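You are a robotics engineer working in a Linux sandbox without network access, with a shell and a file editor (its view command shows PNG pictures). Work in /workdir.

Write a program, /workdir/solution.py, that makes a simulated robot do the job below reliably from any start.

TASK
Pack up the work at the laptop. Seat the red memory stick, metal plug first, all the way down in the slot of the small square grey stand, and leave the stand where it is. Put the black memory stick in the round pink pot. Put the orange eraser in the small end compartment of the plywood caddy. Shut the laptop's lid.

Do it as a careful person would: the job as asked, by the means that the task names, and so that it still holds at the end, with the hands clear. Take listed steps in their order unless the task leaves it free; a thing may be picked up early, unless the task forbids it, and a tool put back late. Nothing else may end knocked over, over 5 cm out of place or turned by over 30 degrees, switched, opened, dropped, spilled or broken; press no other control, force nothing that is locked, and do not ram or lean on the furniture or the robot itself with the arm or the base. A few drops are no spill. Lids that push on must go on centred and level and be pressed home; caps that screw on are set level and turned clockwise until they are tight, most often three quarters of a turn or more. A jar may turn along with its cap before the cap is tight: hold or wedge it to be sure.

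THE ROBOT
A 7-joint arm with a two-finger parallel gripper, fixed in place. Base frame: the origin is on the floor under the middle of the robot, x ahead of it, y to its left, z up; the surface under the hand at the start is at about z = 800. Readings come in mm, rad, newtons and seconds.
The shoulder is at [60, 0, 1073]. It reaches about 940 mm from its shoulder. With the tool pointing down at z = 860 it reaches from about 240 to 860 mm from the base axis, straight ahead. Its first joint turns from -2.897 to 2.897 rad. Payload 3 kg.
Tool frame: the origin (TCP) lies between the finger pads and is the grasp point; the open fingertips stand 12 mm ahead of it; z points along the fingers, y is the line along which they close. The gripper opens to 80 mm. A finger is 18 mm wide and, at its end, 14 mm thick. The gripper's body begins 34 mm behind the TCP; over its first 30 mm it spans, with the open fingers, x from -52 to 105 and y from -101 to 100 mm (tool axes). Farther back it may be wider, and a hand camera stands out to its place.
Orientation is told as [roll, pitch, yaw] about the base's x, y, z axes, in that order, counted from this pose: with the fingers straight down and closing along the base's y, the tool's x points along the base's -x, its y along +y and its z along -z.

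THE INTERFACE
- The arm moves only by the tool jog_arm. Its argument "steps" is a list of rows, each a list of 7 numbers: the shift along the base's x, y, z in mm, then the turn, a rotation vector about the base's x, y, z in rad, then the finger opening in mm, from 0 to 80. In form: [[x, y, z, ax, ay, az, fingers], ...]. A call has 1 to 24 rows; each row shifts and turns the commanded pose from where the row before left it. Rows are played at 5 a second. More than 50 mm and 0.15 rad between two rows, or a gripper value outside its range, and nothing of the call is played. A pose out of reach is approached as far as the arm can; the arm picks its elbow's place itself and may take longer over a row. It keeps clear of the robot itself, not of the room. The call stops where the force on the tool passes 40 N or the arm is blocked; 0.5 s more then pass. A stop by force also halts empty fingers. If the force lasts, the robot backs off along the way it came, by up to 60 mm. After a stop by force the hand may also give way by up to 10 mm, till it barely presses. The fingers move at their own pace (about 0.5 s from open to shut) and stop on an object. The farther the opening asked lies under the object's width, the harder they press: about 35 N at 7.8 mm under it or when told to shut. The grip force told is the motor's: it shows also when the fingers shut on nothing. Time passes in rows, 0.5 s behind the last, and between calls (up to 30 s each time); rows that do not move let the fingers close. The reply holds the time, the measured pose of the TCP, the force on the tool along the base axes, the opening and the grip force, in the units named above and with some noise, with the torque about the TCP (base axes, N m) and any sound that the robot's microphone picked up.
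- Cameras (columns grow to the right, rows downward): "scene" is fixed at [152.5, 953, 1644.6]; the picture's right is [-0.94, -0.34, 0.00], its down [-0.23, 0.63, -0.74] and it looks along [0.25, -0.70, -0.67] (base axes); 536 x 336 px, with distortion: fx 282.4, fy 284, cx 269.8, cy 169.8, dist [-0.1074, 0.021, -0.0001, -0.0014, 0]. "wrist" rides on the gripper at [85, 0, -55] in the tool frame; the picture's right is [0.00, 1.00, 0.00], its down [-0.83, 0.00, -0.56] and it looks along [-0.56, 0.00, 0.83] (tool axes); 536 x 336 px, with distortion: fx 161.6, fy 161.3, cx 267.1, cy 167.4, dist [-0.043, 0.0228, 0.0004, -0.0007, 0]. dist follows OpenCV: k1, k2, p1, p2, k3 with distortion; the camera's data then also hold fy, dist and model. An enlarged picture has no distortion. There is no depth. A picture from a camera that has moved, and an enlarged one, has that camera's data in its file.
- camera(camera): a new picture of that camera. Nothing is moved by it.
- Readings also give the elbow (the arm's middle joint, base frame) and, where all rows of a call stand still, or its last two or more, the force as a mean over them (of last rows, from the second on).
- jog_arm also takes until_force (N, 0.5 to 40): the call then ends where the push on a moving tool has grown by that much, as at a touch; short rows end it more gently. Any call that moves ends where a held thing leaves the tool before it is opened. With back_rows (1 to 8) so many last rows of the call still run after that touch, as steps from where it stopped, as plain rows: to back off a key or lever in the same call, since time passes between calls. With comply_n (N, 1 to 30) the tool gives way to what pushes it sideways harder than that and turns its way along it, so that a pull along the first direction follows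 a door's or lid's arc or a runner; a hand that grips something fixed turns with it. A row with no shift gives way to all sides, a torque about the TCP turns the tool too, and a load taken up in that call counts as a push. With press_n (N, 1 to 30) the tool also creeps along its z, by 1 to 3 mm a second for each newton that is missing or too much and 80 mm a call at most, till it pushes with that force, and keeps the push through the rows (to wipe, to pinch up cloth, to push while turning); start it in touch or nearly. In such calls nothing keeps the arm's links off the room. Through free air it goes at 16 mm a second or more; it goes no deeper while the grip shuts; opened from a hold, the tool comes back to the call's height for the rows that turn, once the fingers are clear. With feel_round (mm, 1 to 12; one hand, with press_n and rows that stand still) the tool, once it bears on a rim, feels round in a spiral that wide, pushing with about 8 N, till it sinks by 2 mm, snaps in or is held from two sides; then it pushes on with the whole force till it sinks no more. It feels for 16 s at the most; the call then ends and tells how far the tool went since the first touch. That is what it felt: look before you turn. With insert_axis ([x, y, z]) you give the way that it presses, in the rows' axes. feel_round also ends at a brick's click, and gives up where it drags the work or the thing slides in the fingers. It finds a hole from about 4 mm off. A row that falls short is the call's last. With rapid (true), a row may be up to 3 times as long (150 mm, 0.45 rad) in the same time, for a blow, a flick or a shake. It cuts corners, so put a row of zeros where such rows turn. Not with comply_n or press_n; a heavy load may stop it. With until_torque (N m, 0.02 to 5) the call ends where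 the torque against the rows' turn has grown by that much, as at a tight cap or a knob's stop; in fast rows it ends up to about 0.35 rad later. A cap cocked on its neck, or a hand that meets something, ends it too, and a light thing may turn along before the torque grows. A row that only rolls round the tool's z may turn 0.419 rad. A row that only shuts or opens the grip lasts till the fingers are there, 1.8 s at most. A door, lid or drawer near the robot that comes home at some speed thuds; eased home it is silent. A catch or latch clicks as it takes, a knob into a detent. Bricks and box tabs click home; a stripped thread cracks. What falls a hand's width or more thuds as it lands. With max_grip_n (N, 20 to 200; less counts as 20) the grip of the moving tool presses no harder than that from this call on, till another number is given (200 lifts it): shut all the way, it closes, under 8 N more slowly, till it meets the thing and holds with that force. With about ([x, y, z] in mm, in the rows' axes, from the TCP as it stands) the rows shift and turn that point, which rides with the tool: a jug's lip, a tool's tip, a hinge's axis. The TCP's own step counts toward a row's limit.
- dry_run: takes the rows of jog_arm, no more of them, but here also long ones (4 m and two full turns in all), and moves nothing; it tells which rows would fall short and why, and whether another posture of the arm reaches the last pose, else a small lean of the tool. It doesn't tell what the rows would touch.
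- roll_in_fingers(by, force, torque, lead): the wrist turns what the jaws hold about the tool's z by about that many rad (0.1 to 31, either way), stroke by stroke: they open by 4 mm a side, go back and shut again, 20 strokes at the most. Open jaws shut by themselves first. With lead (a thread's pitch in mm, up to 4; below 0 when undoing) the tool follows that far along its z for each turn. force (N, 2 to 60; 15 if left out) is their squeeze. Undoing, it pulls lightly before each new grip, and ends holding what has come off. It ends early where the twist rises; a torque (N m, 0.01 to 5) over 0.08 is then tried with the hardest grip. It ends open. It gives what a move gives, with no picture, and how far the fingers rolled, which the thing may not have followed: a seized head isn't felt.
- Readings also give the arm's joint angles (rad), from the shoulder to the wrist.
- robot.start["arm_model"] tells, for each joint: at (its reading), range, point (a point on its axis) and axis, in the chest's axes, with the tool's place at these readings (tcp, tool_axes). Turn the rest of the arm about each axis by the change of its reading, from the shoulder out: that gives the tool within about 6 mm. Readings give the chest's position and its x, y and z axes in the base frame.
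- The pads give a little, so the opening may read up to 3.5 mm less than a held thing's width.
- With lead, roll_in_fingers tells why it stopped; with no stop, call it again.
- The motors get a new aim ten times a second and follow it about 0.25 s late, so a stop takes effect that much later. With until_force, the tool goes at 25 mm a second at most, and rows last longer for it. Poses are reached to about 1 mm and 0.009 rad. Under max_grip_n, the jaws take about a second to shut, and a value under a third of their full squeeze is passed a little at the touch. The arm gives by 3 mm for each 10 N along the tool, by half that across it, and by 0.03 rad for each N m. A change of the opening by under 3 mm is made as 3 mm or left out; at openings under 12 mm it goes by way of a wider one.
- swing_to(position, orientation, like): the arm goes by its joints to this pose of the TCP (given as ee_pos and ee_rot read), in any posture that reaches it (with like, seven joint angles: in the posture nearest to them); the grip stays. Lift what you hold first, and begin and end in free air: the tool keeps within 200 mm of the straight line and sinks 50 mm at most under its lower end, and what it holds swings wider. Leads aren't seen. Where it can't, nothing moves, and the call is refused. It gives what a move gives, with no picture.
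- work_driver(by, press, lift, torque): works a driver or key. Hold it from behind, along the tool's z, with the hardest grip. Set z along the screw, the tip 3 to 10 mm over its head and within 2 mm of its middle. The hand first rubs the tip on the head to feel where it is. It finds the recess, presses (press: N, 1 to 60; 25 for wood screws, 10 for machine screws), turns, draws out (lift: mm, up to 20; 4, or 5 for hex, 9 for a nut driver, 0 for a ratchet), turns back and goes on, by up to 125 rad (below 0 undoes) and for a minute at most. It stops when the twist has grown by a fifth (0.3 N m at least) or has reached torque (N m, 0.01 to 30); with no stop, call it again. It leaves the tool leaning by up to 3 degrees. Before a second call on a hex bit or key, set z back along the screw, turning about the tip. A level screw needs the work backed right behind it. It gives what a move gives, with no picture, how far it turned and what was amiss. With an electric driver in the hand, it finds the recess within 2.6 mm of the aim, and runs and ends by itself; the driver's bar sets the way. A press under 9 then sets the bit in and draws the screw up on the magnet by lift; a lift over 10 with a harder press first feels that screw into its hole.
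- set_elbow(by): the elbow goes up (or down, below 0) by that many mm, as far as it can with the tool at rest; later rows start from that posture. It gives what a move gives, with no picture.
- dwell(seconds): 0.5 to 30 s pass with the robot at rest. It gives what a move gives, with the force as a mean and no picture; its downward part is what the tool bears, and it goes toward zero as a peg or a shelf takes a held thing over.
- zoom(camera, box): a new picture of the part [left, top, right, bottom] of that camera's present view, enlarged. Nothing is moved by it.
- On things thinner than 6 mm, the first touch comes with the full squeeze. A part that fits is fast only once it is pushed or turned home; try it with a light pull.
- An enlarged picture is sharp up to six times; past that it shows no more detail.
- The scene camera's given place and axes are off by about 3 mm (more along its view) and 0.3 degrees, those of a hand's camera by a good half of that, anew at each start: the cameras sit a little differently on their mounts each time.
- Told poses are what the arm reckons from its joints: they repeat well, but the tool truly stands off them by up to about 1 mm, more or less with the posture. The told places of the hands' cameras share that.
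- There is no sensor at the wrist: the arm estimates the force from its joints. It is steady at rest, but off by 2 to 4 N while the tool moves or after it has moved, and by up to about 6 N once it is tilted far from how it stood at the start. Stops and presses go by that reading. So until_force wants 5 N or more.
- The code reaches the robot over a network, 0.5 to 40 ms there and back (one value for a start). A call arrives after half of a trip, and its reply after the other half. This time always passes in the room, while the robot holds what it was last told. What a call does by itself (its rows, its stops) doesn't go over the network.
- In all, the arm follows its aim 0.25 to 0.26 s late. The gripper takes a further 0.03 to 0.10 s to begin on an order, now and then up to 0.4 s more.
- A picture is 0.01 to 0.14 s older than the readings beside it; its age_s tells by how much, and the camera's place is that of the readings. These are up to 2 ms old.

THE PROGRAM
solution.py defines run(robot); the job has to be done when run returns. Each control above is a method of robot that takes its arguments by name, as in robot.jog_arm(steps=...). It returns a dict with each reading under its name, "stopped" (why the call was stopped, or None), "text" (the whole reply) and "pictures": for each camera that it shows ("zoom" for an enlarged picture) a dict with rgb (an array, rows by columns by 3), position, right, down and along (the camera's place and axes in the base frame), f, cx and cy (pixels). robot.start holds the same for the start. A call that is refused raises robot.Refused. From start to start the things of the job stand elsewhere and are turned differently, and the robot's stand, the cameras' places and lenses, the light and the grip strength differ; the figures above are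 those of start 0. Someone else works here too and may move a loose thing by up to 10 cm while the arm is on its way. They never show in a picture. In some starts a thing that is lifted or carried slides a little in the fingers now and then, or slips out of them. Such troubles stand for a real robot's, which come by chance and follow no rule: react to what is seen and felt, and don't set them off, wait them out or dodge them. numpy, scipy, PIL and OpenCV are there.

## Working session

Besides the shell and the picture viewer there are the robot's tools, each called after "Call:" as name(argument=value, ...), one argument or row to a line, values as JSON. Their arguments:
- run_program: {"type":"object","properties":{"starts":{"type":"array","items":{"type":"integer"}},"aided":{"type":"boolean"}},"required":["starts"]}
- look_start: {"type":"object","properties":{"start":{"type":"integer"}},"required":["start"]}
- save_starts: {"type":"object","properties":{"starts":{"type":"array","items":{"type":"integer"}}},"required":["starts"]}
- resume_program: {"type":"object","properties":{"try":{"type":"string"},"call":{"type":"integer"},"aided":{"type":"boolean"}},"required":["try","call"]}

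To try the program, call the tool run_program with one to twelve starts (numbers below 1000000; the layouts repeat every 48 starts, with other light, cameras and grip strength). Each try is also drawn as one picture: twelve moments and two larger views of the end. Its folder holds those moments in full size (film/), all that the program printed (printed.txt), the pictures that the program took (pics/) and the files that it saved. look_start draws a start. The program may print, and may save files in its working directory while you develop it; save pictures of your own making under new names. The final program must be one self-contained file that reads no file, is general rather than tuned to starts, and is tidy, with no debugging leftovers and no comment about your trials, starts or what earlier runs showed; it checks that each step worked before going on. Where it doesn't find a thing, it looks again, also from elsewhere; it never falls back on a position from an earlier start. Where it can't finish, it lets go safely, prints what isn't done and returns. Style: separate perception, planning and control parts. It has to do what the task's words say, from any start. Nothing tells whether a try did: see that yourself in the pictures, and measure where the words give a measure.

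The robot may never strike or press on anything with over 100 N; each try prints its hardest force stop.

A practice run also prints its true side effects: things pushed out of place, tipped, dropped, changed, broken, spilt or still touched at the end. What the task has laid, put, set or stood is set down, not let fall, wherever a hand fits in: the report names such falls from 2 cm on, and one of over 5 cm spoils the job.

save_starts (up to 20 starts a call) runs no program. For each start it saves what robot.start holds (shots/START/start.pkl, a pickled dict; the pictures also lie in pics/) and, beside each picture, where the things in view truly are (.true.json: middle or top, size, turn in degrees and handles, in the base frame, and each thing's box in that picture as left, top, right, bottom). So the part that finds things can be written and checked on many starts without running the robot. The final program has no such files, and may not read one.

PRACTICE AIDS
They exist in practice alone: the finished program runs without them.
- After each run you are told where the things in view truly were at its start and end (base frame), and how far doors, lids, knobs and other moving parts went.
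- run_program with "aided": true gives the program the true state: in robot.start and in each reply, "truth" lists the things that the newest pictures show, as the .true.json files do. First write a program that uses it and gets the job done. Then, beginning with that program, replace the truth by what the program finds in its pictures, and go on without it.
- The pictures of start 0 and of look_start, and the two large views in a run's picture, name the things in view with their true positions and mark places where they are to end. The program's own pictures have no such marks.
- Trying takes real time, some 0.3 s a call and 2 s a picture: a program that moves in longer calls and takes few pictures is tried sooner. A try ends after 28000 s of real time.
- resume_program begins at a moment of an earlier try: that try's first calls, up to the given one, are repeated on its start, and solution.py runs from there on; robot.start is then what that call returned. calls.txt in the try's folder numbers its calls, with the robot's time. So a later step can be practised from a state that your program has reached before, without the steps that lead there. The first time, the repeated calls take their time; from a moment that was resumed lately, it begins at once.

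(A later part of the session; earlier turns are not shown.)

```bash
cd /workdir; sed -n 1,330p src/50_plan.py
```

```text
# ======================================================================================
# Planning
# ======================================================================================

class NoWay(Exception):
    """A step can't be planned or carried out as things stand."""


class NotFound(NoWay):
    """A thing doesn't show anywhere."""


@dataclass
class Load:
    """A thing in the hand: its shape, its pose in the tool's frame, and its width between the jaws."""
    shape: Shape
    in_tool: Pose
    width: float

    def spheres(self):
        outline = self.shape.outline()
        return np.c_[self.in_tool.place(outline[:, :3]), outline[:, 3]]


@dataclass
class Reach:
    """A pose for the tool, the straight way into it, and the posture in which that way begins."""
    tool: Pose
    way_out: np.ndarray
    joints: np.ndarray
    cost: float
    clearance: float
    index: int

    @property
    def entry(self):
        return self.tool.shifted(self.way_out)


def shortfall(value, wanted):
    """0 where the value is at least what is wanted, rising to 1 where it is 0."""
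    return (np.maximum(wanted - value, 0) / wanted) ** 2


def finger_corners(opening):
    x, y, side = grid([-FINGER_HALF_WIDTH, FINGER_HALF_WIDTH], [0, 14], [-1, 1])
    return np.c_[x, side * (opening / 2 + y), np.full(len(x), FINGER_TIP)]


class Space:
    """Clearances and postures of the arm among the things of a scene."""
    LAST_JOINT_VALUES = np.arange(JOINT_LOW[6] + 0.02, JOINT_HIGH[6], 0.035)

    def __init__(self, scene, opening, load=None, without=(), horizon=55.0):
        self.plan, self.horizon = scene.plan, horizon
        self.boxes = scene.obstacles(without)
        self.fingers = finger_spheres(opening)
        self.carried = load.spheres() if load else np.zeros((0, 4))

    def from_boxes(self, centres, radii):
        """Least distance, up to the horizon, of each set of spheres (N, K, 3) from the things."""
        least = np.full(len(centres), self.horizon)
        middle = centres.mean(0)
        sweep = norm(centres - middle).max(0) + radii + self.horizon
        for box in self.boxes:
            close = box.distance(middle) < sweep
            if close.any():
                least = np.minimum(least, (box.distance(centres[:, close]) - radii[close]).min(-1))
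        return least

    def _from_clutter(self, centres, radii, layer, top):
        beside = self.plan.read(layer, centres)
        return (np.hypot(beside, np.maximum(centres[..., 2] - top, 0)) - radii).min(-1)

    def _solid_clearance(self, centres, radii):
        least = np.minimum(self.from_boxes(centres, radii), (centres[..., 2] - radii).min(-1) - TABLE)
        for layer in self.plan.layers[1:] if self.plan else ():
            least = np.minimum(least, self._from_clutter(centres, radii, *layer))
        return np.minimum(least, self_clearance(centres, radii))

    def _arm_clearance(self, joints):
        spheres = arm_spheres(joints)
        return np.minimum(self._solid_clearance(*spheres), shoulder_clearance(joints, *spheres))

    def hand_clearance(self, tools):
        """Least distance of the hand and its load from things; only fingers and load may near the table."""
        body = self._solid_clearance(tools.place(HAND_SPHERES[:, :3]), HAND_SPHERES[:, 3])
        tip = np.vstack([self.fingers, self.carried])
        return np.minimum(body, self.from_boxes(tools.place(tip[:, :3]), tip[:, 3]))

    def clutter_cost(self, tools):
        """The height of low clutter is only roughly known, so a hand close over it is second best."""
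        if not self.plan:
            return 0.0
        gap = self._from_clutter(tools.place(HAND_SPHERES[:, :3]), HAND_SPHERES[:, 3], *self.plan.layers[0])
        return 3 * np.minimum(shortfall(gap, 10), 4)

    def clearance(self, joints):
        """Least distance of the whole arm, with fingers and load, from everything."""
        tools, _ = arm_frames(joints)
        hand = np.vstack([HAND_SPHERES, self.fingers, self.carried])
        centres = tools.place(hand[:, :3])
        least = np.minimum.reduce([self._solid_clearance(centres, hand[:, 3]), self._arm_clearance(joints),
                                   shoulder_clearance(joints, centres, hand[:, 3])])
        if self.plan:
            least = np.minimum(least, self._from_clutter(centres, hand[:, 3], *self.plan.layers[0]))
        return least

    def posture_cost(self, joints):
        _, frames = arm_frames(joints)
        margin = np.minimum(joints - JOINT_LOW, JOINT_HIGH - joints)
        margin[..., 3] = np.minimum(2.5 * (JOINT_HIGH[3] - joints[..., 3]), 0.8 * (joints[..., 3] - 0.5))
        gap = self._arm_clearance(joints)
        elbow_low = np.maximum(SHOULDER[2] + 80 - frames["elbow"][..., 2], 0) / 40
        return (5 * shortfall(margin, 0.3).sum(-1) + 8 * shortfall(gap, 35) + np.where(gap < 4, np.inf, 0)
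                + 2 * frames["elbow_axis"][..., 2] ** 2 + elbow_low + 0.25 * joints[..., 2] ** 2
                + 0.1 * joints[..., 4] ** 2 + 1.5 * shortfall(np.abs(joints[..., 5]), 0.3))

    def best_postures(self, tools, near, pull=0.1, last_joint=None):
        """For each pose the posture of least cost, and that cost, which is infinite where there is none."""
        options = postures(tools, self.LAST_JOINT_VALUES if last_joint is None else last_joint)
        costs = np.full(options.shape[:2], np.inf)
        real = ~np.isnan(options[..., 0])
        if real.any():
            costs[real] = self.posture_cost(options[real])
            away = np.abs(options - np.reshape(near, (-1, 1, 7))).sum(-1)
            costs[real] += pull * away[real]
        rows, best = np.arange(len(costs)), costs.argmin(1)
        return options[rows, best], costs[rows, best]

    def follow(self, tools, joints):
        """The postures in which the arm gets to these poses by a short move from the given postures."""
        joints = np.reshape(joints, (-1, 7))
        found, costs = self.best_postures(tools, joints, 3.0, joints[:, 6:] + np.linspace(-0.45, 0.45, 37))
        moved = np.abs(found - joints)
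        smooth = np.isfinite(costs) & (np.nan_to_num(moved, nan=9).max(-1) < 1.0)
        return found, np.where(smooth, costs - 3.0 * np.nan_to_num(moved).sum(-1), np.inf)

    def choose(self, tools, ways_out, costs, near, wanted=12.0, least=2.0, pull=0.1, limit=400):
        """The best of many candidate poses, each with its straight way out and its own cost."""
        ways_out = np.broadcast_to(ways_out, tools.p.shape)
        costs = np.broadcast_to(costs, len(tools.p)) + np.where(within_reach(tools), 0, np.inf)
        gap = np.full(len(costs), np.inf)
        for share in np.linspace(0, 1, 1 + int(np.ceil(norm(ways_out).max() / 12))):
            alive = np.flatnonzero(np.isfinite(costs) & (gap >= least))
            if len(alive):
                gap[alive] = np.minimum(gap[alive], self.hand_clearance(tools[alive].shifted(share * ways_out[alive])))
        alive = np.flatnonzero(np.isfinite(costs) & (gap >= least))
        if not len(alive):
            raise NoWay("the hand has no room")
        so_far = costs[alive] + 10 * shortfall(gap[alive], wanted) + self.clutter_cost(tools[alive])
        order, best = np.argsort(so_far)[:limit], None
        for begin in range(0, len(order), 20):
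            batch = order[begin:begin + 20]
            if best and so_far[batch[0]] >= best.cost:
                break
            index = alive[batch]
            at_goal, goal_cost = self.best_postures(tools[index], near, pull)
            at_entry, entry_cost = self.follow(tools[index].shifted(ways_out[index]), np.nan_to_num(at_goal))
            total = so_far[batch] + goal_cost + 0.3 * entry_cost
            k = total.argmin()
            if np.isfinite(total[k]) and (best is None or total[k] < best.cost):
                best = Reach(tools[index[k]], ways_out[index[k]], at_entry[k], total[k], gap[index[k]], index[k])
        if best is None:
            raise NoWay("the arm can't reach it")
        return best

    def _retreats(self, joints):
        """Postures on straight ways from a posture into free air: up, towards the robot, and back along the tool."""
        tool, _ = arm_frames(joints)
        inward = -level(heading(tool.p - SHOULDER))
        ways = unit(np.array([UP, UP + inward, 0.3 * UP + inward, 0.3 * UP - tool.R[:, 2]]))
        found, last = [], np.tile(joints, (len(ways), 1))
        for distance in (35, 80, 140, 210):
            last, costs = self.follow(Pose(tool.p + distance * ways, np.tile(tool.R, (len(ways), 1, 1))), last)
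            last, ways = last[np.isfinite(costs)], ways[np.isfinite(costs)]
            found += list(last)
            if not len(ways):
                break
        return found

    def _transit_clearance(self, joints):
        """As clearance, but the bench counts as much nearer, for loose things on it may have been moved."""
        tip = np.vstack([self.fingers, self.carried])
        lowest = arm_frames(joints)[0].place(tip[:, :3])[..., 2].min(-1)
        return np.minimum(self.clearance(joints), (lowest - TABLE) / 3.5)

    def route(self, start, goal, wanted=25.0):
        """Postures through which the arm swings clear of things: the shortest way over a lazily tested roadmap."""
        ends, random = np.array([start, goal]), np.random.default_rng(0)
        places, gaps = arm_frames(ends)[0].p, self._transit_clearance(ends)

        def are_clear(joints):
            """Near the route's ends less distance is due."""
            from_ends = norm(arm_frames(joints)[0].p[:, None] - places)
            due = np.minimum(wanted, (gaps - 0.3 * np.abs(gaps) - 0.5 + 0.1 * from_ends).min(1))
            return self._transit_clearance(joints) >= due

        def is_open(a, b):
            joints = a + np.linspace(0, 1, 3 + int(np.abs(b - a).max() / 0.03))[:, None] * (b - a)
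            return are_clear(joints[1::6]).all() and are_clear(joints).all()

        if is_open(start, goal):
            return [goal]
        nodes, tested = np.array([start, goal] + self._retreats(start) + self._retreats(goal)), {}
        for spread in (0.15, 0.25, 0.4, 0.6):
            a, b = nodes[random.integers(len(nodes), size=(2, 70))]
            more = a + random.random((70, 1)) * (b - a) + random.normal(0, spread, (70, 7))
            more = np.clip(more, JOINT_LOW + 0.1, JOINT_HIGH - 0.1)
            nodes = np.vstack([nodes, more[are_clear(more)][:30]])
            way = shortest_way(nodes, is_open, tested)
            if way:
                return way
        raise NoWay("there is no clear way for the arm")


def shortest_way(nodes, is_open, tested, patience=250):
    """The nodes on the shortest way from node 0 to node 1, testing only the legs that it would take."""
    lengths = 0.3 + norm((nodes[:, None] - nodes) * [1.5, 1.5, 1, 1, 0.6, 0.6, 0.4])
    for _ in range(patience):
        for (a, b), is_clear in tested.items():
            if not is_clear:
                lengths[a, b] = lengths[b, a] = np.inf
        _, before = dijkstra(lengths, indices=1, return_predecessors=True)
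        if before[0] < 0:
            return None
        way = [0]
        while way[-1] != 1:
            way.append(before[way[-1]])
        for leg in map(frozenset, zip(way, way[1:])):
            if leg not in tested:
                tested[leg] = is_open(*nodes[list(leg)])
            if not tested[leg]:
                break
        else:
            return list(nodes[way[1:]])
    return None


def within_reach(tools):
    """A quick test: can the wrist lie near enough to the shoulder, and not too near?"""
    z = tools.R[..., 2]
    span = tools.p - TOOL_LENGTH * z - SHOULDER
    along = dot(span, z)
    across = norm(span - along[..., None] * z)
    return (np.hypot(along, across - WRIST_OFFSET) < 716) & (np.hypot(along, across + WRIST_OFFSET) > 215)


# ----- looking -----

def plan_look(space, outline, distances, near, slants=(0, 12, 24, 36)):
    """A pose from which the hand's camera looks down on all these points, at the slant that comes first if it
    can, with nothing in between."""
    target = outline.mean(0)
    yaw, pitch, distance, k, side = grid(np.arange(16) * np.pi / 8, rad([0, 14, 28]), distances, range(len(slants)), [-1, 0, 1])
    R, lean = turn_z(yaw) @ turn_y(pitch) @ TOOL_DOWN, rad(slants)[k]
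    back = -level(heading(target - SHOULDER) + side * rad(70)) * np.sin(lean)[:, None] + np.cos(lean)[:, None] * UP
    cameras = target + distance[:, None] * back
    seen = (outline - cameras[:, None]) @ R @ CAMERA_IN_TOOL.R
    right, down = np.moveaxis(seen[..., :2] / np.maximum(seen[..., 2:], 1), -1, 0)
    in_hand = CAMERA_IN_TOOL.local(space.carried[:, :3])
    lowest = np.min(in_hand[:, 1] / in_hand[:, 2], initial=0.2)
    outside = np.max([np.abs(right) - 0.95, -0.97 - down, down - lowest, 0 * down], (0, 2))
    costs = 1.25 * k + 0.02 * (distance - min(distances)) + 0.5 * pitch + 40 * outside
    costs[(outside > 0.3) | ((lean == 0) & (side != 0))] = np.inf
    alive, points = np.isfinite(costs), np.vstack([target, outline])
    lines = points + np.linspace(0.3, 1, 12)[:, None, None, None] * (cameras[alive, None] - points)
    hidden = np.zeros(lines.shape[1:3], bool)
    for box in space.boxes:
        hidden |= (box.distance(lines) < 10).any(0)
    costs[alive] += 8 * hidden.mean(1) + 20 * hidden[:, 0]
    return space.choose(Pose(cameras - R @ CAMERA_IN_TOOL.p, R), np.zeros(3), costs, near, wanted=35, least=15,
                        pull=0.5, limit=160)


def plan_survey(space, azimuth, near, pitch=0.0):
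    """A pose high over the bench from which the hand's camera takes in the part that lies this way;
    with a pitch, the wall behind it."""
    radius, height = grid([360, 400, 320], [1150, 1200])
    R = turn_z(azimuth) @ turn_y(-pitch) @ TOOL_DOWN
    places = SHOULDER * [1, 1, 0] + radius[:, None] * level(azimuth) + height[:, None] * UP
    tools = Pose(places + TOOL_LENGTH * (R[:, 2] + UP), np.broadcast_to(R, (len(places), 3, 3)))
    return space.choose(tools, np.zeros(3), np.arange(len(places)), near, wanted=50, least=30)


# ----- picking up -----

@dataclass
class Grasps:
    """Candidate grasps of one thing: its pose, the tool's poses, a cost for each, and the width gripped."""
    thing: Pose
    tools: Pose
    costs: np.ndarray
    width: float

    def load(self, shape, index):
        return Load(shape, self.tools[index].inverse() @ self.thing, self.width)


def lying_grasps(shape, pose, tilts, pointing=(1, -1), forward=0.0, costs=0.0):
    """Grasps across a lying thing. The tool leans so that its fingers point towards the thing's end
    `pointing` (+1 or -1), which sticks out; they hold it at the other end, or `forward` of that, with the
    camera on either side."""
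    flat = abs(pose.R[2, 2]) > 0.7
    half_height, width = (shape.half[2], 2 * shape.half[1]) if flat else (shape.half[1], 2 * shape.half[2])
    k, end, camera_ahead = grid(np.arange(len(tilts)), pointing, [False, True])
    tilt, cost = rad(tilts)[k], np.broadcast_to(costs, len(tilts))[k]
    along = pose.yaw + np.where(end > 0, 0, np.pi)
    R = turn_z(along) @ turn_y(-tilt) @ turn_z(np.pi * camera_ahead) @ TOOL_DOWN
    rear = np.where(end > 0, shape.holdable[0], -shape.holdable[1])
    inset = np.interp(tilt, rad([0, 12, 25, 50]), [-8.0, -4.0, 4.0, 7.0]) + 0.5 * (half_height - 4) + forward
    floor_gap = 1.5 + 0.3 * (half_height - 4)
    lowest_corner = pose.p + (rear + inset)[:, None] * level(along) + (floor_gap - half_height) * UP
    corner = np.c_[np.where(camera_ahead, -1, 1) * FINGER_HALF_WIDTH, 0 * tilt, FINGER_TIP + 0 * tilt]
    tools = Pose(lowest_corner - (R @ corner[..., None])[..., 0], R)
    return Grasps(pose, tools, cost, width)


def end_to_end_grasps(shape, pose):
    """Grasps of a lying thing by its two ends, for where the hand has no room across it."""
    tilt, flip = grid(rad([0, -12, 12]), [0, np.pi])
    R = turn_z(pose.yaw + np.pi / 2 + flip) @ turn_y(tilt) @ TOOL_DOWN
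    half_height = shape.half[2] if abs(pose.R[2, 2]) > 0.7 else shape.half[1]
    tips = pose.place(shape.middle) + (1.5 - half_height + FINGER_HALF_WIDTH * np.abs(np.sin(tilt)))[:, None] * UP
    tools = Pose(tips - FINGER_TIP * R[..., 2], R)
    return Grasps(pose, tools, 3 + 3 * np.abs(tilt), shape.ends[1] - shape.ends[0])
```

```bash
cd /workdir; sed -n 330,610p src/50_plan.py
```

```text
def open_for(width):
    return min(width + 18, WIDE_OPEN)


def pick_way_out(tools):
    return 45 * unit(UP - 0.6 * tools.R[..., 2])


def plan_pick(scene, shape, grasps, index, near, cost=0.0):
    space = Space(scene, open_for(grasps.width), without=[shape.name])
    tools = grasps.tools[[index]]
    return space.choose(tools, pick_way_out(tools), cost, near, wanted=11, least=3)


@dataclass
class Transfer:
    pick: Reach
    load: Load
    place: Reach

    @property
    def cost(self):
        return self.pick.cost + self.place.cost


def plan_transfer(scene, shape, families, near, plan_place, good_enough=0.0):
    """Of all grasps in these families, the one for which picking and placing together cost least."""
    picks, best, reason = [], None, NoWay("it has no grasp")
    for grasps in families:
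        for index, cost in enumerate(grasps.costs):
            try:
                picks.append((plan_pick(scene, shape, grasps, index, near, cost), grasps.load(shape, index)))
            except NoWay as error:
                reason = error
    for pick, load in sorted(picks, key=lambda option: option[0].cost):
        if best and best.cost <= pick.cost + good_enough:
            break
        try:
            transfer = Transfer(pick, load, plan_place(scene, load, pick.joints))
        except NoWay as error:
            reason = error
            continue
        if best is None or transfer.cost < best.cost:
            best = transfer
    if best is None:
        raise reason
    return best


# ----- setting down on the bench -----

def free_spots(scene, near_to, without, count=14, room=45.0):
    """Points of bare bench in easy reach, well away from everything, with a cost for each."""
    x, y = grid(np.arange(-300, 700, 25.0), np.arange(-700, 701, 25.0))
    spots = np.c_[x, y, np.full(len(x), TABLE + 5)]
    gap = scene.plan.read(scene.plan.to_covered, spots)
    for box in scene.obstacles(without):
        gap = np.minimum(gap, box.distance(spots))
    from_base = norm(spots[:, :2] - SHOULDER[:2])
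    costs = norm(spots[:, :2] - near_to[:2]) / 200 + 4 * shortfall(gap, 2 * room) + ((from_base - 430) / 130) ** 2
    chosen = []
    for k in np.argsort(costs):
        if gap[k] >= room and all(norm(spots[k] - spots[j]) > 45 for j in chosen):
            chosen.append(k)
            if len(chosen) == count:
                break
    if not chosen:
        raise NoWay("there is no free spot on the bench")
    return spots[chosen] - 5 * UP, costs[chosen]


def poses_on_spots(spots, spot_costs, attitude, height):
    """A thing in this attitude, turned every way on each spot; the poses and their costs."""
    k, yaw = grid(np.arange(len(spots)), np.arange(0, 2 * np.pi, np.pi / 8))
    return Pose(spots[k] + height * UP, turn_z(yaw) @ attitude), spot_costs[k]


def plan_stand_up(scene, load, near):
    """Where and how to stand the stick on its plug."""
    name = [load.shape.name]
    things, costs = poses_on_spots(*free_spots(scene, arm_frames(near)[0].p, name), PLUG_DOWN, load.shape.ends[1])
    space = Space(scene, open_for(load.width), load, without=name)
    return space.choose(things @ load.in_tool.inverse(), 45 * UP, costs, near, wanted=13, least=4, pull=0.25)


def plan_lay_down(scene, load, near):
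    """Where and how to lay the thing down so that it is easy to take again with a leaning hand."""
    shape, name = load.shape, [load.shape.name]
    flat = abs(load.in_tool.R[2, 2]) > abs(load.in_tool.R[2, 1])
    attitude = np.eye(3) if flat else turn_x(np.pi / 2)
    if (attitude @ load.in_tool.R.T)[2, 2] > 0:
        attitude = attitude @ turn_x(np.pi)
    if abs(load.in_tool.R[2, 0]) > 0.75:
        raise NoWay("it can't be laid down from this grasp")
    spots = free_spots(scene, arm_frames(near)[0].p, name)
    things, costs = poses_on_spots(*spots, attitude, shape.half[2 if flat else 1])
    lying = Pose.flat(0, 0, 0, 0)
    leaning = lying_grasps(shape, lying, [42], [1]).tools[1] if shape is ERASER else lying_grasps(shape, lying, [29], [1]).tools[0]
    space = Space(scene, open_for(load.width), without=name)
    again = Pose(things.p, turn_z(things.yaw)) @ leaning
    costs = costs + space.best_postures(again, near, 0.0)[1] + 10 * shortfall(space.hand_clearance(again), 11)
    space = Space(scene, open_for(load.width), load, without=name)
    return space.choose(things @ load.in_tool.inverse(), 45 * UP, costs, near, wanted=11, least=3, pull=0.25)


def plan_relocation(scene, shape, near):
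    """Moves a thing that can't be taken well where it lies to a free spot."""
    pose = scene.poses[shape.name]
    to_middle = (shape.holdable[1] - shape.holdable[0]) / 2 - 1
    families = [lying_grasps(shape, pose, [0], [1], to_middle), lying_grasps(shape, pose, [12, 25, 42], costs=2.0),
                end_to_end_grasps(shape, pose)]
    return plan_transfer(scene, shape, families, near, plan_lay_down, good_enough=8)


# ----- the stand -----

def upright_grasps(pose):
    """Grasps of a stick that stands on its plug: from above, across its width, leaning either way."""
    tilt, flip = grid(rad([0, 10, -10, 20, 30, 40]), [0, np.pi])
    R = turn_z(heading(pose.R[:, 1]) + np.pi / 2 + flip) @ turn_y(-tilt) @ TOOL_DOWN
    tools = Pose(pose.p + (10 + 2 * np.abs(np.sin(tilt)))[:, None] * UP - 3.5 * R[..., 2], R)
    return Grasps(pose, tools, 3 * np.abs(tilt), 2 * RED_STICK.half[1])


def plan_seat(scene, load, near):
    """The tool's pose with the stick home in the slot, and the way down to it."""
    tools = seated_stick(scene.poses["stand"], [0, np.pi]) @ load.in_tool.inverse()
    space = Space(scene, open_for(load.width), without=[load.shape.name, "stand"])
    return space.choose(tools, 50 * UP, 0.0, near, wanted=20, least=3)


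def plan_push(scene, near):
    """The shut fingertips on top of the seated stick, with the camera facing its broad side."""
    stand = scene.poses["stand"]
    flip, tilt = grid([0, np.pi], rad([0, 15, -15, 30]))
    R = turn_z(stand.yaw + np.pi / 2 + flip) @ turn_y(-tilt) @ TOOL_DOWN
    top = seated_stick(stand).place([RED_STICK.ends[0], 0, 0])
    space = Space(scene, 0, without=[RED_STICK.name, "stand"])
    return space.choose(Pose(top - FINGER_TIP * R[..., 2], R), 32 * UP, 10 * np.abs(tilt), near, wanted=20, pull=0.3)


# ----- the pot and the caddy -----

POT_RELEASE, CADDY_RELEASE = 8.0, 7.0      # how much the jaws open to let go


def fall_cost(fall):
    return fall / 6 + np.maximum(fall - 15, 0) / 2.5 + np.maximum(fall - 40, 0)


def plan_into_pot(scene, load, near):
    """The stick hangs steeply in the pot, as low as the fingers, which can't follow it in, allow."""
    pot, shape, opening = scene.poses["pot"], load.shape, load.width + POT_RELEASE
    yaw, pitch = grid(np.arange(0, 2 * np.pi, np.pi / 12), rad(np.arange(-80, 81, 5)))
    R = turn_z(yaw) @ turn_y(pitch) @ TOOL_DOWN
    ends = load.in_tool.place([[x, 0, 0] for x in shape.ends])
    tip, tail = ends[np.argsort(-norm(ends))]
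    along = R @ unit(tip - tail)
    lowest_finger = (finger_corners(opening) @ R[:, 2].T).min(0)
    lowest_stick = (load.spheres()[:, :3] @ R[:, 2].T).min(0)
    height = np.maximum(POT_HEIGHT + 3 - lowest_finger, POT_FLOOR + 1 - lowest_stick)
    in_pot = (R @ tip - 18 * along) * [1, 1, 0]
    tools = Pose(pot.p - in_pot + height[:, None] * UP, R)
    fall = height + (R @ load.in_tool.place(shape.middle))[:, 2] - POT_HEIGHT / 2
    from_pot = Space(Scene({"pot": pot}), opening).from_boxes(tools.place(HAND_SPHERES[:, :3]), HAND_SPHERES[:, 3])
    costs = fall_cost(fall) + 10 * shortfall(from_pot, 8) + 4 * (1 + along[:, 2])
    costs[(along[:, 2] > -np.sin(rad(58))) | (from_pot < 3)] = np.inf
    space = Space(scene, opening, without=[shape.name, "pot"])
    return space.choose(tools, 58 * UP, costs, near, wanted=12, least=3, pull=0.15)


def plan_into_caddy(scene, load, near, seed=0):
    """Searches the tool's poses for one that holds the eraser low in the end compartment, clear of the walls."""
    caddy, random = scene.poses["caddy"], np.random.default_rng(seed)
    space = Space(scene, load.width + CADDY_RELEASE, load, without=[load.shape.name], horizon=12.0)
    (x0, y0), (x1, y1) = COMPARTMENT
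    outward = level(heading(caddy.place([x1, 0, 0]) - SHOULDER))
    middle, corners = load.in_tool.place(load.shape.middle), load.spheres()[:, :3]

    def candidates(values):
        x, y, lift, yaw, lean_x, lean_y, out_x, out_y = values.T
        lean = Rotation.from_rotvec(np.c_[lean_x, lean_y, 0 * x]).as_matrix()
        R = lean @ turn_z(yaw) @ TOOL_DOWN
        above_lowest = (R @ middle)[:, 2] - (corners @ R[:, 2].T).min(0)
        centre = caddy.place(np.c_[x, y, CADDY_FLOOR + lift + above_lowest])
        tools = Pose(centre - R @ middle, R)
        rise = np.maximum(CADDY_HEIGHT + 14 - CADDY_FLOOR - lift, 20)
        ways_out = rise[:, None] * np.c_[out_x, out_y, np.ones(len(x))]
        fall = np.maximum(lift, lift + above_lowest - load.shape.half[2] - 8)
        return tools, ways_out, fall_cost(fall)

    def score(values):
        tools, ways_out, costs = candidates(values)
        gap = np.min([space.hand_clearance(tools.shifted(s * ways_out)) for s in (0, 0.15, 0.35, 0.6, 0.85, 1)], 0)
        stretch = np.max([stretched(tools.shifted(s * ways_out)) for s in (0, 1)], 0)
        return costs + 10 * shortfall(gap, 9) + 2 * np.maximum(4 - gap, 0) + np.maximum(stretch - 700, 0) ** 2 / 50

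    low = np.array([x0 + 10, y0 + 10, 1.5, -np.inf, -1.2, -1.2, -0.9, -0.9])
    high = np.array([x1 - 10, y1 - 10, 45, np.inf, 1.2, 1.2, 0.9, 0.9])
    lean = rad(22) * np.cross(outward, UP)[:2]
    elites = []
    for yaw in caddy.yaw + np.arange(4) * np.pi / 2:
        mean = np.r_[(x0 + x1) / 2, 0, 14, yaw, lean, 0, 0]
        spread = np.diag(np.square([10, 22, 12, 0.35, 0.3, 0.3, 0.15, 0.15]))
        for generation in range(14):
            values = np.clip(random.multivariate_normal(mean, spread, 130), low, high)
            scores = score(values)
            elite = values[np.argsort(scores)[:20]]
            spread = 0.4 * spread + 0.6 * (elite - mean).T @ (elite - mean) / len(elite)
            mean = elite.mean(0)
            if generation == 5 and scores.min() > 45:
                break
        elites.append(elite)
    return space.choose(*candidates(np.vstack(elites)), near, wanted=9, least=2.5, pull=0.1)


def stretched(tools):
    """The least distance from the shoulder to the wrist with the tool in these poses."""
    z = tools.R[..., 2]
    span = tools.p - TOOL_LENGTH * z - SHOULDER
    along = dot(span, z)
    return np.hypot(along, norm(span - along[..., None] * z) - WRIST_OFFSET)


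# ----- the lid -----

LID_RUN_UP = rad(9)


def lid_arc(laptop, side, R, angles):
    """Poses in which the shut fingers lie on the back of the lid, near its free edge, at these angles. They
    slide towards the hinge as they push, so that their friction holds the laptop down on the bench."""
    lids, from_edge = lid_frame(laptop, angles), np.interp(angles, rad([0, 55, 100]), [48, 35, 10])
    on_lid = lids.place([[LAPTOP_DEPTH, side, -LID_BACK]])[:, 0] - from_edge[:, None] * lids.R[..., 0]
    tips = finger_corners(0) @ R.T
    leading = (tips @ lids.R[..., 2].T).max(0)
    return Pose(on_lid - FINGER_TIP * R[:, 2] - (leading - lids.R[..., 2] @ (FINGER_TIP * R[:, 2]))[:, None]
                * lids.R[..., 2], np.broadcast_to(R, lids.R.shape))


def plan_shut_lid(scene, near):
    """The Reach behind the lid, and the place along its edge at which the fingers push."""
    laptop = scene.poses["laptop"]
    side, flip, tilt = grid([0, 35, -35, 70, -70, 105, -105], [0, np.pi], rad([0, 10, 20]))
    R = turn_z(laptop.yaw) @ turn_y(-tilt) @ turn_z(flip) @ TOOL_DOWN
    angles = np.linspace(scene.lid_angle + LID_RUN_UP, 0, 8)
    arcs = [lid_arc(laptop, s, r, angles) for s, r in zip(side, R)]
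    around = Space(scene, 0, without=["lid"])
    costs = np.abs(side) / 50 + 4 * tilt
    for k, arc in enumerate(arcs):
        beside = Space(scene, 0, without=["laptop"]).hand_clearance(arc).min()
        costs[k] += 10 * shortfall(beside, 25) + (around.best_postures(arc[-1:], near, 0)[1][0] if beside > 5 else np.inf)
    starts = Pose(np.array([arc.p[0] for arc in arcs]), R)
    reach = Space(scene, 0).choose(starts, 50 * UP, costs, near, wanted=12, least=4)
    return reach, side[reach.index]


# ----- whole transfers -----

def plan_red_upright(scene, near):
    grasps = lying_grasps(RED_STICK, scene.poses[RED_STICK.name], [24, 29, 44, 47], [1])
    return plan_transfer(scene, RED_STICK, [grasps], near, plan_stand_up, good_enough=5)


def plan_red_into_stand(scene, near):
    return plan_transfer(scene, RED_STICK, [upright_grasps(scene.poses[RED_STICK.name])], near, plan_seat)


def plan_black_into_pot(scene, near):
    pose = scene.poses[BLACK_STICK.name]
    grasps = upright_grasps(pose) if is_upright(pose) else lying_grasps(BLACK_STICK, pose, [0, 12, 24, 29, 44], [1])
    return plan_transfer(scene, BLACK_STICK, [grasps], near, plan_into_pot, good_enough=5)


def plan_eraser_into_caddy(scene, near):
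    grasps = lying_grasps(ERASER, scene.poses[ERASER.name], [42, 25], costs=[0, 1.5])
    return plan_transfer(scene, ERASER, [grasps], near, plan_into_caddy, good_enough=13)
```

```bash
cd /workdir; cat src/60_arm.py src/61_hand.py src/62_scout.py
```

```text
# ======================================================================================
# Control
# ======================================================================================

class Arm:
    """The robot's controls. It keeps track of the commanded pose, from which all rows are counted."""
    ROWS_IN_CALL, TURN_IN_ROW, TURN_IN_SWING = 24, 0.1, 0.9

    def __init__(self, robot):
        self.robot = robot
        self._read(robot.start)
        self.aim, self.opening = self.tool, self.width
        self.lens, self.camera_offset = Lens.of(self.picture("wrist")), np.zeros(3)

    def _read(self, reply):
        attitude = Rotation.from_euler("xyz", reply["ee_rot"]).as_matrix() @ TOOL_DOWN
        self.tool = Pose(np.array(reply["ee_pos"], float), attitude)
        self.joints = np.array(reply["joint angles"], float)
        self.width, self.heard = float(reply["width"]), str(reply.get("heard", ""))

    def _call(self, control, **arguments):
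        try:
            reply = getattr(self.robot, control)(**arguments)
        except self.robot.Refused as refusal:
            raise NoWay(f"the robot refused to move ({refusal})")
        if "ee_pos" in reply:
            self._read(reply)
        return reply

    def follow(self, path, **options):
        """Plays one row for each pose of the path. Tells whether the tool got to its end."""
        for begin in range(0, len(path.p), self.ROWS_IN_CALL):
            part = path[begin:begin + self.ROWS_IN_CALL]
            places, attitudes = np.vstack([self.aim.p, part.p]), np.concatenate([self.aim.R[None], part.R])
            turns = rotvec(attitudes[1:] @ np.swapaxes(attitudes[:-1], 1, 2))
            rows = np.c_[np.diff(places, axis=0), turns, np.full(len(turns), self.opening)]
            reply = self._call("jog_arm", steps=rows.tolist(), **options)
            if reply["stopped"]:
                on_line = "on the row's line" in reply["stopped"]
                self.aim = nearest_on(Pose(places, attitudes), self.tool.p) if on_line else self.tool
                return False
            self.aim = part[-1]
        return True

    def line(self, goal, step=15.0, **options):
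        """Goes straight to a pose. Tells whether the tool got there."""
        distance, angle = self.aim.gap(goal)
        rows = int(np.ceil(max(distance / step, angle / self.TURN_IN_ROW, 1)))
        return self.follow(self.aim.towards(goal, np.arange(1, rows + 1) / rows), **options)

    def shift(self, by, step=15.0, **options):
        return self.line(self.aim.shifted(by), step, **options)

    def rest(self, rows=2):
        self.follow(self.aim.towards(self.aim, np.zeros(rows)))

    def set_opening(self, opening):
        if abs(opening - self.opening) > 0.5:
            self.opening = float(opening)
            self.rest(3)

    def swing(self, goal):
        """Goes to a posture on the straight way between the joint angles."""
        start = self.joints
        parts = int(np.ceil(np.abs(goal - start).max() / self.TURN_IN_SWING))
        for share in np.arange(1, parts + 1) / max(parts, 1):
            joints = start + share * (goal - start)
            tool, _ = arm_frames(joints)
            angles = Rotation.from_matrix(tool.R @ TOOL_DOWN).as_euler("xyz")
            reply = self._call("swing_to", position=tool.p.tolist(), orientation=angles.tolist(), like=joints.tolist())
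            self.aim = self.tool if reply["stopped"] else tool
            if reply["stopped"]:
                raise NoWay("the arm was stopped on its way")

    def picture(self, camera):
        return self._call("camera", camera=camera)["pictures"][camera]

    def photo(self):
        return View(self.picture("wrist"), self.width, self.camera_offset)

    def close_up(self, point, radius):
        """An enlarged picture from the hand's camera that shows this much round a point."""
        box = self.lens.window((self.tool @ CAMERA_IN_TOOL).local(point), radius)
        picture = self._call("zoom", camera="wrist", box=box.tolist())["pictures"]["zoom"]
        return View(picture, self.width, self.camera_offset)


def nearest_on(path, point):
    """The pose on a path that lies nearest to a point."""
    steps = np.diff(path.p, axis=0)
    shares = np.clip(dot(point - path.p[:-1], steps) / np.maximum(dot(steps, steps), 1e-9), 0, 1)
    k = norm(path.p[:-1] + shares[:, None] * steps - point).argmin()
    return path[k].towards(path[k + 1], shares[k:k + 1])[0]


class Hand:
    """Takes the tool through the scene, picks things up and lets go of them, and knows what it holds."""

    def __init__(self, arm, scene):
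        self.arm, self.scene, self.load = arm, scene, None

    def space(self):
        return Space(self.scene, self.arm.width, self.load)

    def check_hold(self):
        """Notes the loss of a thing that has slipped out."""
        if self.load and self.arm.width < self.load.width - 5:
            name, self.load = self.load.shape.name, None
            self.scene.leads[name] = [self.arm.tool.p]
            raise NoWay(f"the {name} slipped out of the fingers")

    def travel(self, reach):
        """Goes to where the straight way into a pose begins."""
        try:
            for joints in self.space().route(self.arm.joints, reach.joints):
                self.arm.swing(joints)
        finally:
            self.check_hold()

    def move_in(self, reach, slack, short_by=0.0):
        """Goes feelingly down the straight way into a pose. A touch within the slack of its end counts as arrival,
        and is told by False."""
        goal = reach.tool.shifted(short_by * UP)
        arrived = self.arm.line(goal, step=6, until_force=8)
        self.check_hold()
        if not arrived and norm(self.arm.tool.p - goal.p) > slack:
            self.move_out(reach)
            raise NoWay("the hand met something on its way in")
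        return arrived

    def move_out(self, reach):
        """Leaves by the way in, wherever along it the tool has got."""
        way = unit(reach.way_out)
        rest = (reach.entry.p - self.arm.aim.p) @ way
        if not self.arm.shift(rest * way, step=8, until_force=12):
            self.arm.line(reach.entry, step=4)
        self.check_hold()

    def take(self, reach, load):
        """From the beginning of the way in: grips a thing and lifts it."""
        if not self.move_in(reach, slack=3.5):
            self.arm.shift(1.2 * UP)
        self.arm.set_opening(0)
        if not -3.5 < self.arm.width - load.width < 2:
            self.arm.set_opening(open_for(load.width))
            self.move_out(reach)
            raise NoWay(f"the jaws didn't close on the {load.shape.name}")
        self.load = load
        del self.scene.poses[load.shape.name]
        self.arm.line(reach.entry)
        self.check_hold()

    def let_go(self, reach, opening):
        """Opens the jaws and leaves. Tells the pose in which the thing was let go."""
        pose, self.load = self.arm.tool @ self.load.in_tool, None
        self.arm.set_opening(opening)
        self.move_out(reach)
        return pose

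    def set_down(self, reach):
        """Lowers the load until the bench bears it, and lets go."""
        name = self.load.shape.name
        self.travel(reach)
        if self.move_in(reach, slack=8, short_by=6):
            self.arm.shift(-16 * UP, step=1, until_force=5)
        self.check_hold()
        self.scene.put(name, self.let_go(reach, open_for(self.load.width)))

    def get_empty(self):
        """Sets down whatever is held on a free spot of the bench."""
        self.check_hold()
        if self.load:
            held_by_its_end = abs(self.load.in_tool.R[2, 0]) > 0.75 and self.load.shape is not ERASER
            plan = plan_stand_up if held_by_its_end else plan_lay_down
            self.set_down(plan(self.scene, self.load, self.arm.joints))

    def give_up_load(self):
        """The last resort: lowers the load where the hand is, until something bears it, and lets go."""
        above = self.arm.aim
        self.arm.shift((TABLE - above.p[2]) * UP, step=5, until_force=5)
        self.arm.set_opening(min(self.arm.width + 10, WIDE_OPEN))
        self.arm.line(above, until_force=12)
        self.load = None


class Scout:
    """Moves the hand's camera about to find things, and keeps the scene up to date."""
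    # For each loose thing the height of its middle, the radius to take in, the camera's distances and its slants.
    LOOKS = {"caddy": (50, 160, [320, 370], (14, 26, 0, 38)), "pot": (25, 50, [200, 240], (0, 12, 24, 36))}
    SMALL_LOOK = (8, 45, [200, 240], (0, 12, 24, 36))
    SWEEP = ((0, 55), (-32, 0), (5, 0), (42, 0))      # azimuth from the bench's direction, and pitch, in degrees

    def __init__(self, hand):
        self.hand, self.arm, self.scene = hand, hand.arm, hand.scene
        self.doubted, self.trusted = set(), set()

    # ----- the room -----

    def sweep(self, direction):
        """Pictures of the wall and the bench, with their openings: an empty hand takes each with its fingers open
        and shut, so that they hide nothing."""
        pictures = []
        for azimuth, pitch in rad(self.SWEEP):
            self.hand.travel(plan_survey(self.hand.space(), direction + azimuth, self.arm.joints, pitch))
            openings = [WIDE_OPEN, 0] if self.arm.opening > WIDE_OPEN / 2 else [0, WIDE_OPEN]
            for opening in [self.arm.opening] if self.hand.load else openings:
                self.arm.set_opening(opening)
                pictures.append((self.arm.picture("wrist"), self.arm.width))
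        return pictures

    def survey(self):
        """Finds the bench, the laptop and every loose thing that shows, and maps what else is in the way."""
        bench = find_bench([View(self.arm.picture("scene")), self.arm.photo()])
        first = bench.yaw if bench else 0.0
        direction, laptop = first, None
        for next_try in rad([50, -50, 0]):
            pictures = self.sweep(direction)
            offsets = [camera_offset(View(*picture)) for picture in pictures if picture[1] > WIDE_OPEN / 2]
            self.arm.camera_offset = np.median(offsets, 0)
            views = [View(*picture, self.arm.camera_offset) for picture in pictures]
            bench = find_bench(views)
            laptop = spot_laptop(views, bench) if bench else None
            if laptop and abs(wrap(bench.yaw - direction)) < rad(15):
                break
            direction = bench.yaw if laptop else first + next_try
        if laptop is None:
            raise NotFound("the bench with the laptop was not found")
        self.scene.poses.update(bench=bench, laptop=laptop)
        self._map(views)
        self.scene.leads = {name: likely_spots(views, name, bench) for name in SPOT_MARKS}
        for name in ("laptop", "caddy", "pot", "stand", "eraser", "black stick", "red stick"):
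            with suppress(NoWay):
                self.inspect_laptop() if name == "laptop" else self.inspect(name, far_and_wide=False)
        self._map(views)

    def _map(self, views):
        self.scene.wall_fittings = []
        self.scene.plan, self.scene.wall_fittings = map_bench(views, self.scene), map_wall(views, self.scene)

    # ----- loose things -----

    def look_at(self, point, radius, distances, slants):
        ring = point + radius * level(np.arange(8) * np.pi / 4)
        self.hand.travel(plan_look(self.hand.space(), ring, distances, self.arm.joints, slants))
        return self.arm.close_up(point, radius + 22)

    def _whereabouts(self, name, far_and_wide):
        """Points at which to look for a thing: where it is expected, then what ever wider searches turn up."""
        bench = self.scene.poses["bench"]
        yield from self.scene.leads.get(name, [])
        yield from likely_spots([self.arm.photo()], name, bench, 2)
        if far_and_wide:
            for aside in rad([0, 18]):
                views = [View(*picture, self.arm.camera_offset) for picture in self.sweep(bench.yaw + aside)]
                yield from likely_spots(views, name, bench, 4)
            yield from likely_spots([View(self.arm.picture("scene"))], name, bench, 2)

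    def inspect(self, name, far_and_wide=True):
        """Finds a loose thing exactly, from close by."""
        height, radius, distances, slants = self.LOOKS.get(name, self.SMALL_LOOK)
        before, tried = self.scene.poses.get(name), []
        for point in self._whereabouts(name, far_and_wide):
            point = np.r_[point[:2], TABLE + height]
            again = sum(norm(point - other) < 20 for other in tried)
            tried.append(point)
            if again >= len(slants):
                continue
            try:
                view = self.look_at(point, radius, distances, np.roll(slants, -2 * again - again // 2))
            except NoWay:
                continue
            pose = find_loose(view, name, point, 0.8 * radius, self.scene)
            if pose:
                unmoved = before and norm(before.p - pose.p) < 3
                self.trusted = self.trusted | {name} if unmoved and name in self.doubted else self.trusted - {name}
                self.doubted.discard(name)
                self.scene.put(name, pose)
                return pose
        raise NotFound(f"the {name} was not found")

    def confirms(self, name):
        """A last look from where the hand is: does the thing still lie where it was found? One that was doubted
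        before, and then found unmoved, is trusted this once."""
        pose, (height, radius, *_) = self.scene.poses[name], self.LOOKS.get(name, self.SMALL_LOOK)
        view = self.arm.close_up(np.r_[pose.p[:2], max(pose.p[2], TABLE + height)], radius + 5)
        if is_still_at(view, name, pose) or name in self.trusted:
            self.trusted.discard(name)
            return True
        self.doubted.add(name)
        return False

    def sees_inside(self, container, point, radius, shows_thing):
        """Looks down into a container, from several sides if need be, for the thing that was put into it."""
        for slants in ((0, 12), (14, 0), (24, 12)):
            pose = self.scene.poses[container]
            if shows_thing(self.look_at(pose.place(point), radius, [200, 240], slants), pose):
                return True
            self.inspect(container)
        return False

    # ----- the laptop -----

    def inspect_laptop(self):
        """Measures the laptop's pose and its lid's angle."""
        for slants in ((24, 36, 12, 48), (48, 36), (12, 0)):
            laptop = self.scene.poses["laptop"]
            lid_edge = lid_frame(laptop, self.scene.lid_angle).place([[LAPTOP_DEPTH, y * LAPTOP_HALF_WIDTH, 0] for y in (1, -1)])
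            outline = np.vstack([laptop_base_box(laptop).corners()[1::2], lid_edge])
            self.hand.travel(plan_look(self.hand.space(), outline, [400, 460, 520], self.arm.joints, slants))
            view = self.arm.photo()
            pose = fit_laptop(view, spot_laptop([view], self.scene.poses["bench"]) or laptop)
            if pose:
                self.scene.poses["laptop"], self.scene.lid_angle = pose, find_lid_angle(view, pose)
                return
        raise NotFound("the laptop was not found")
```

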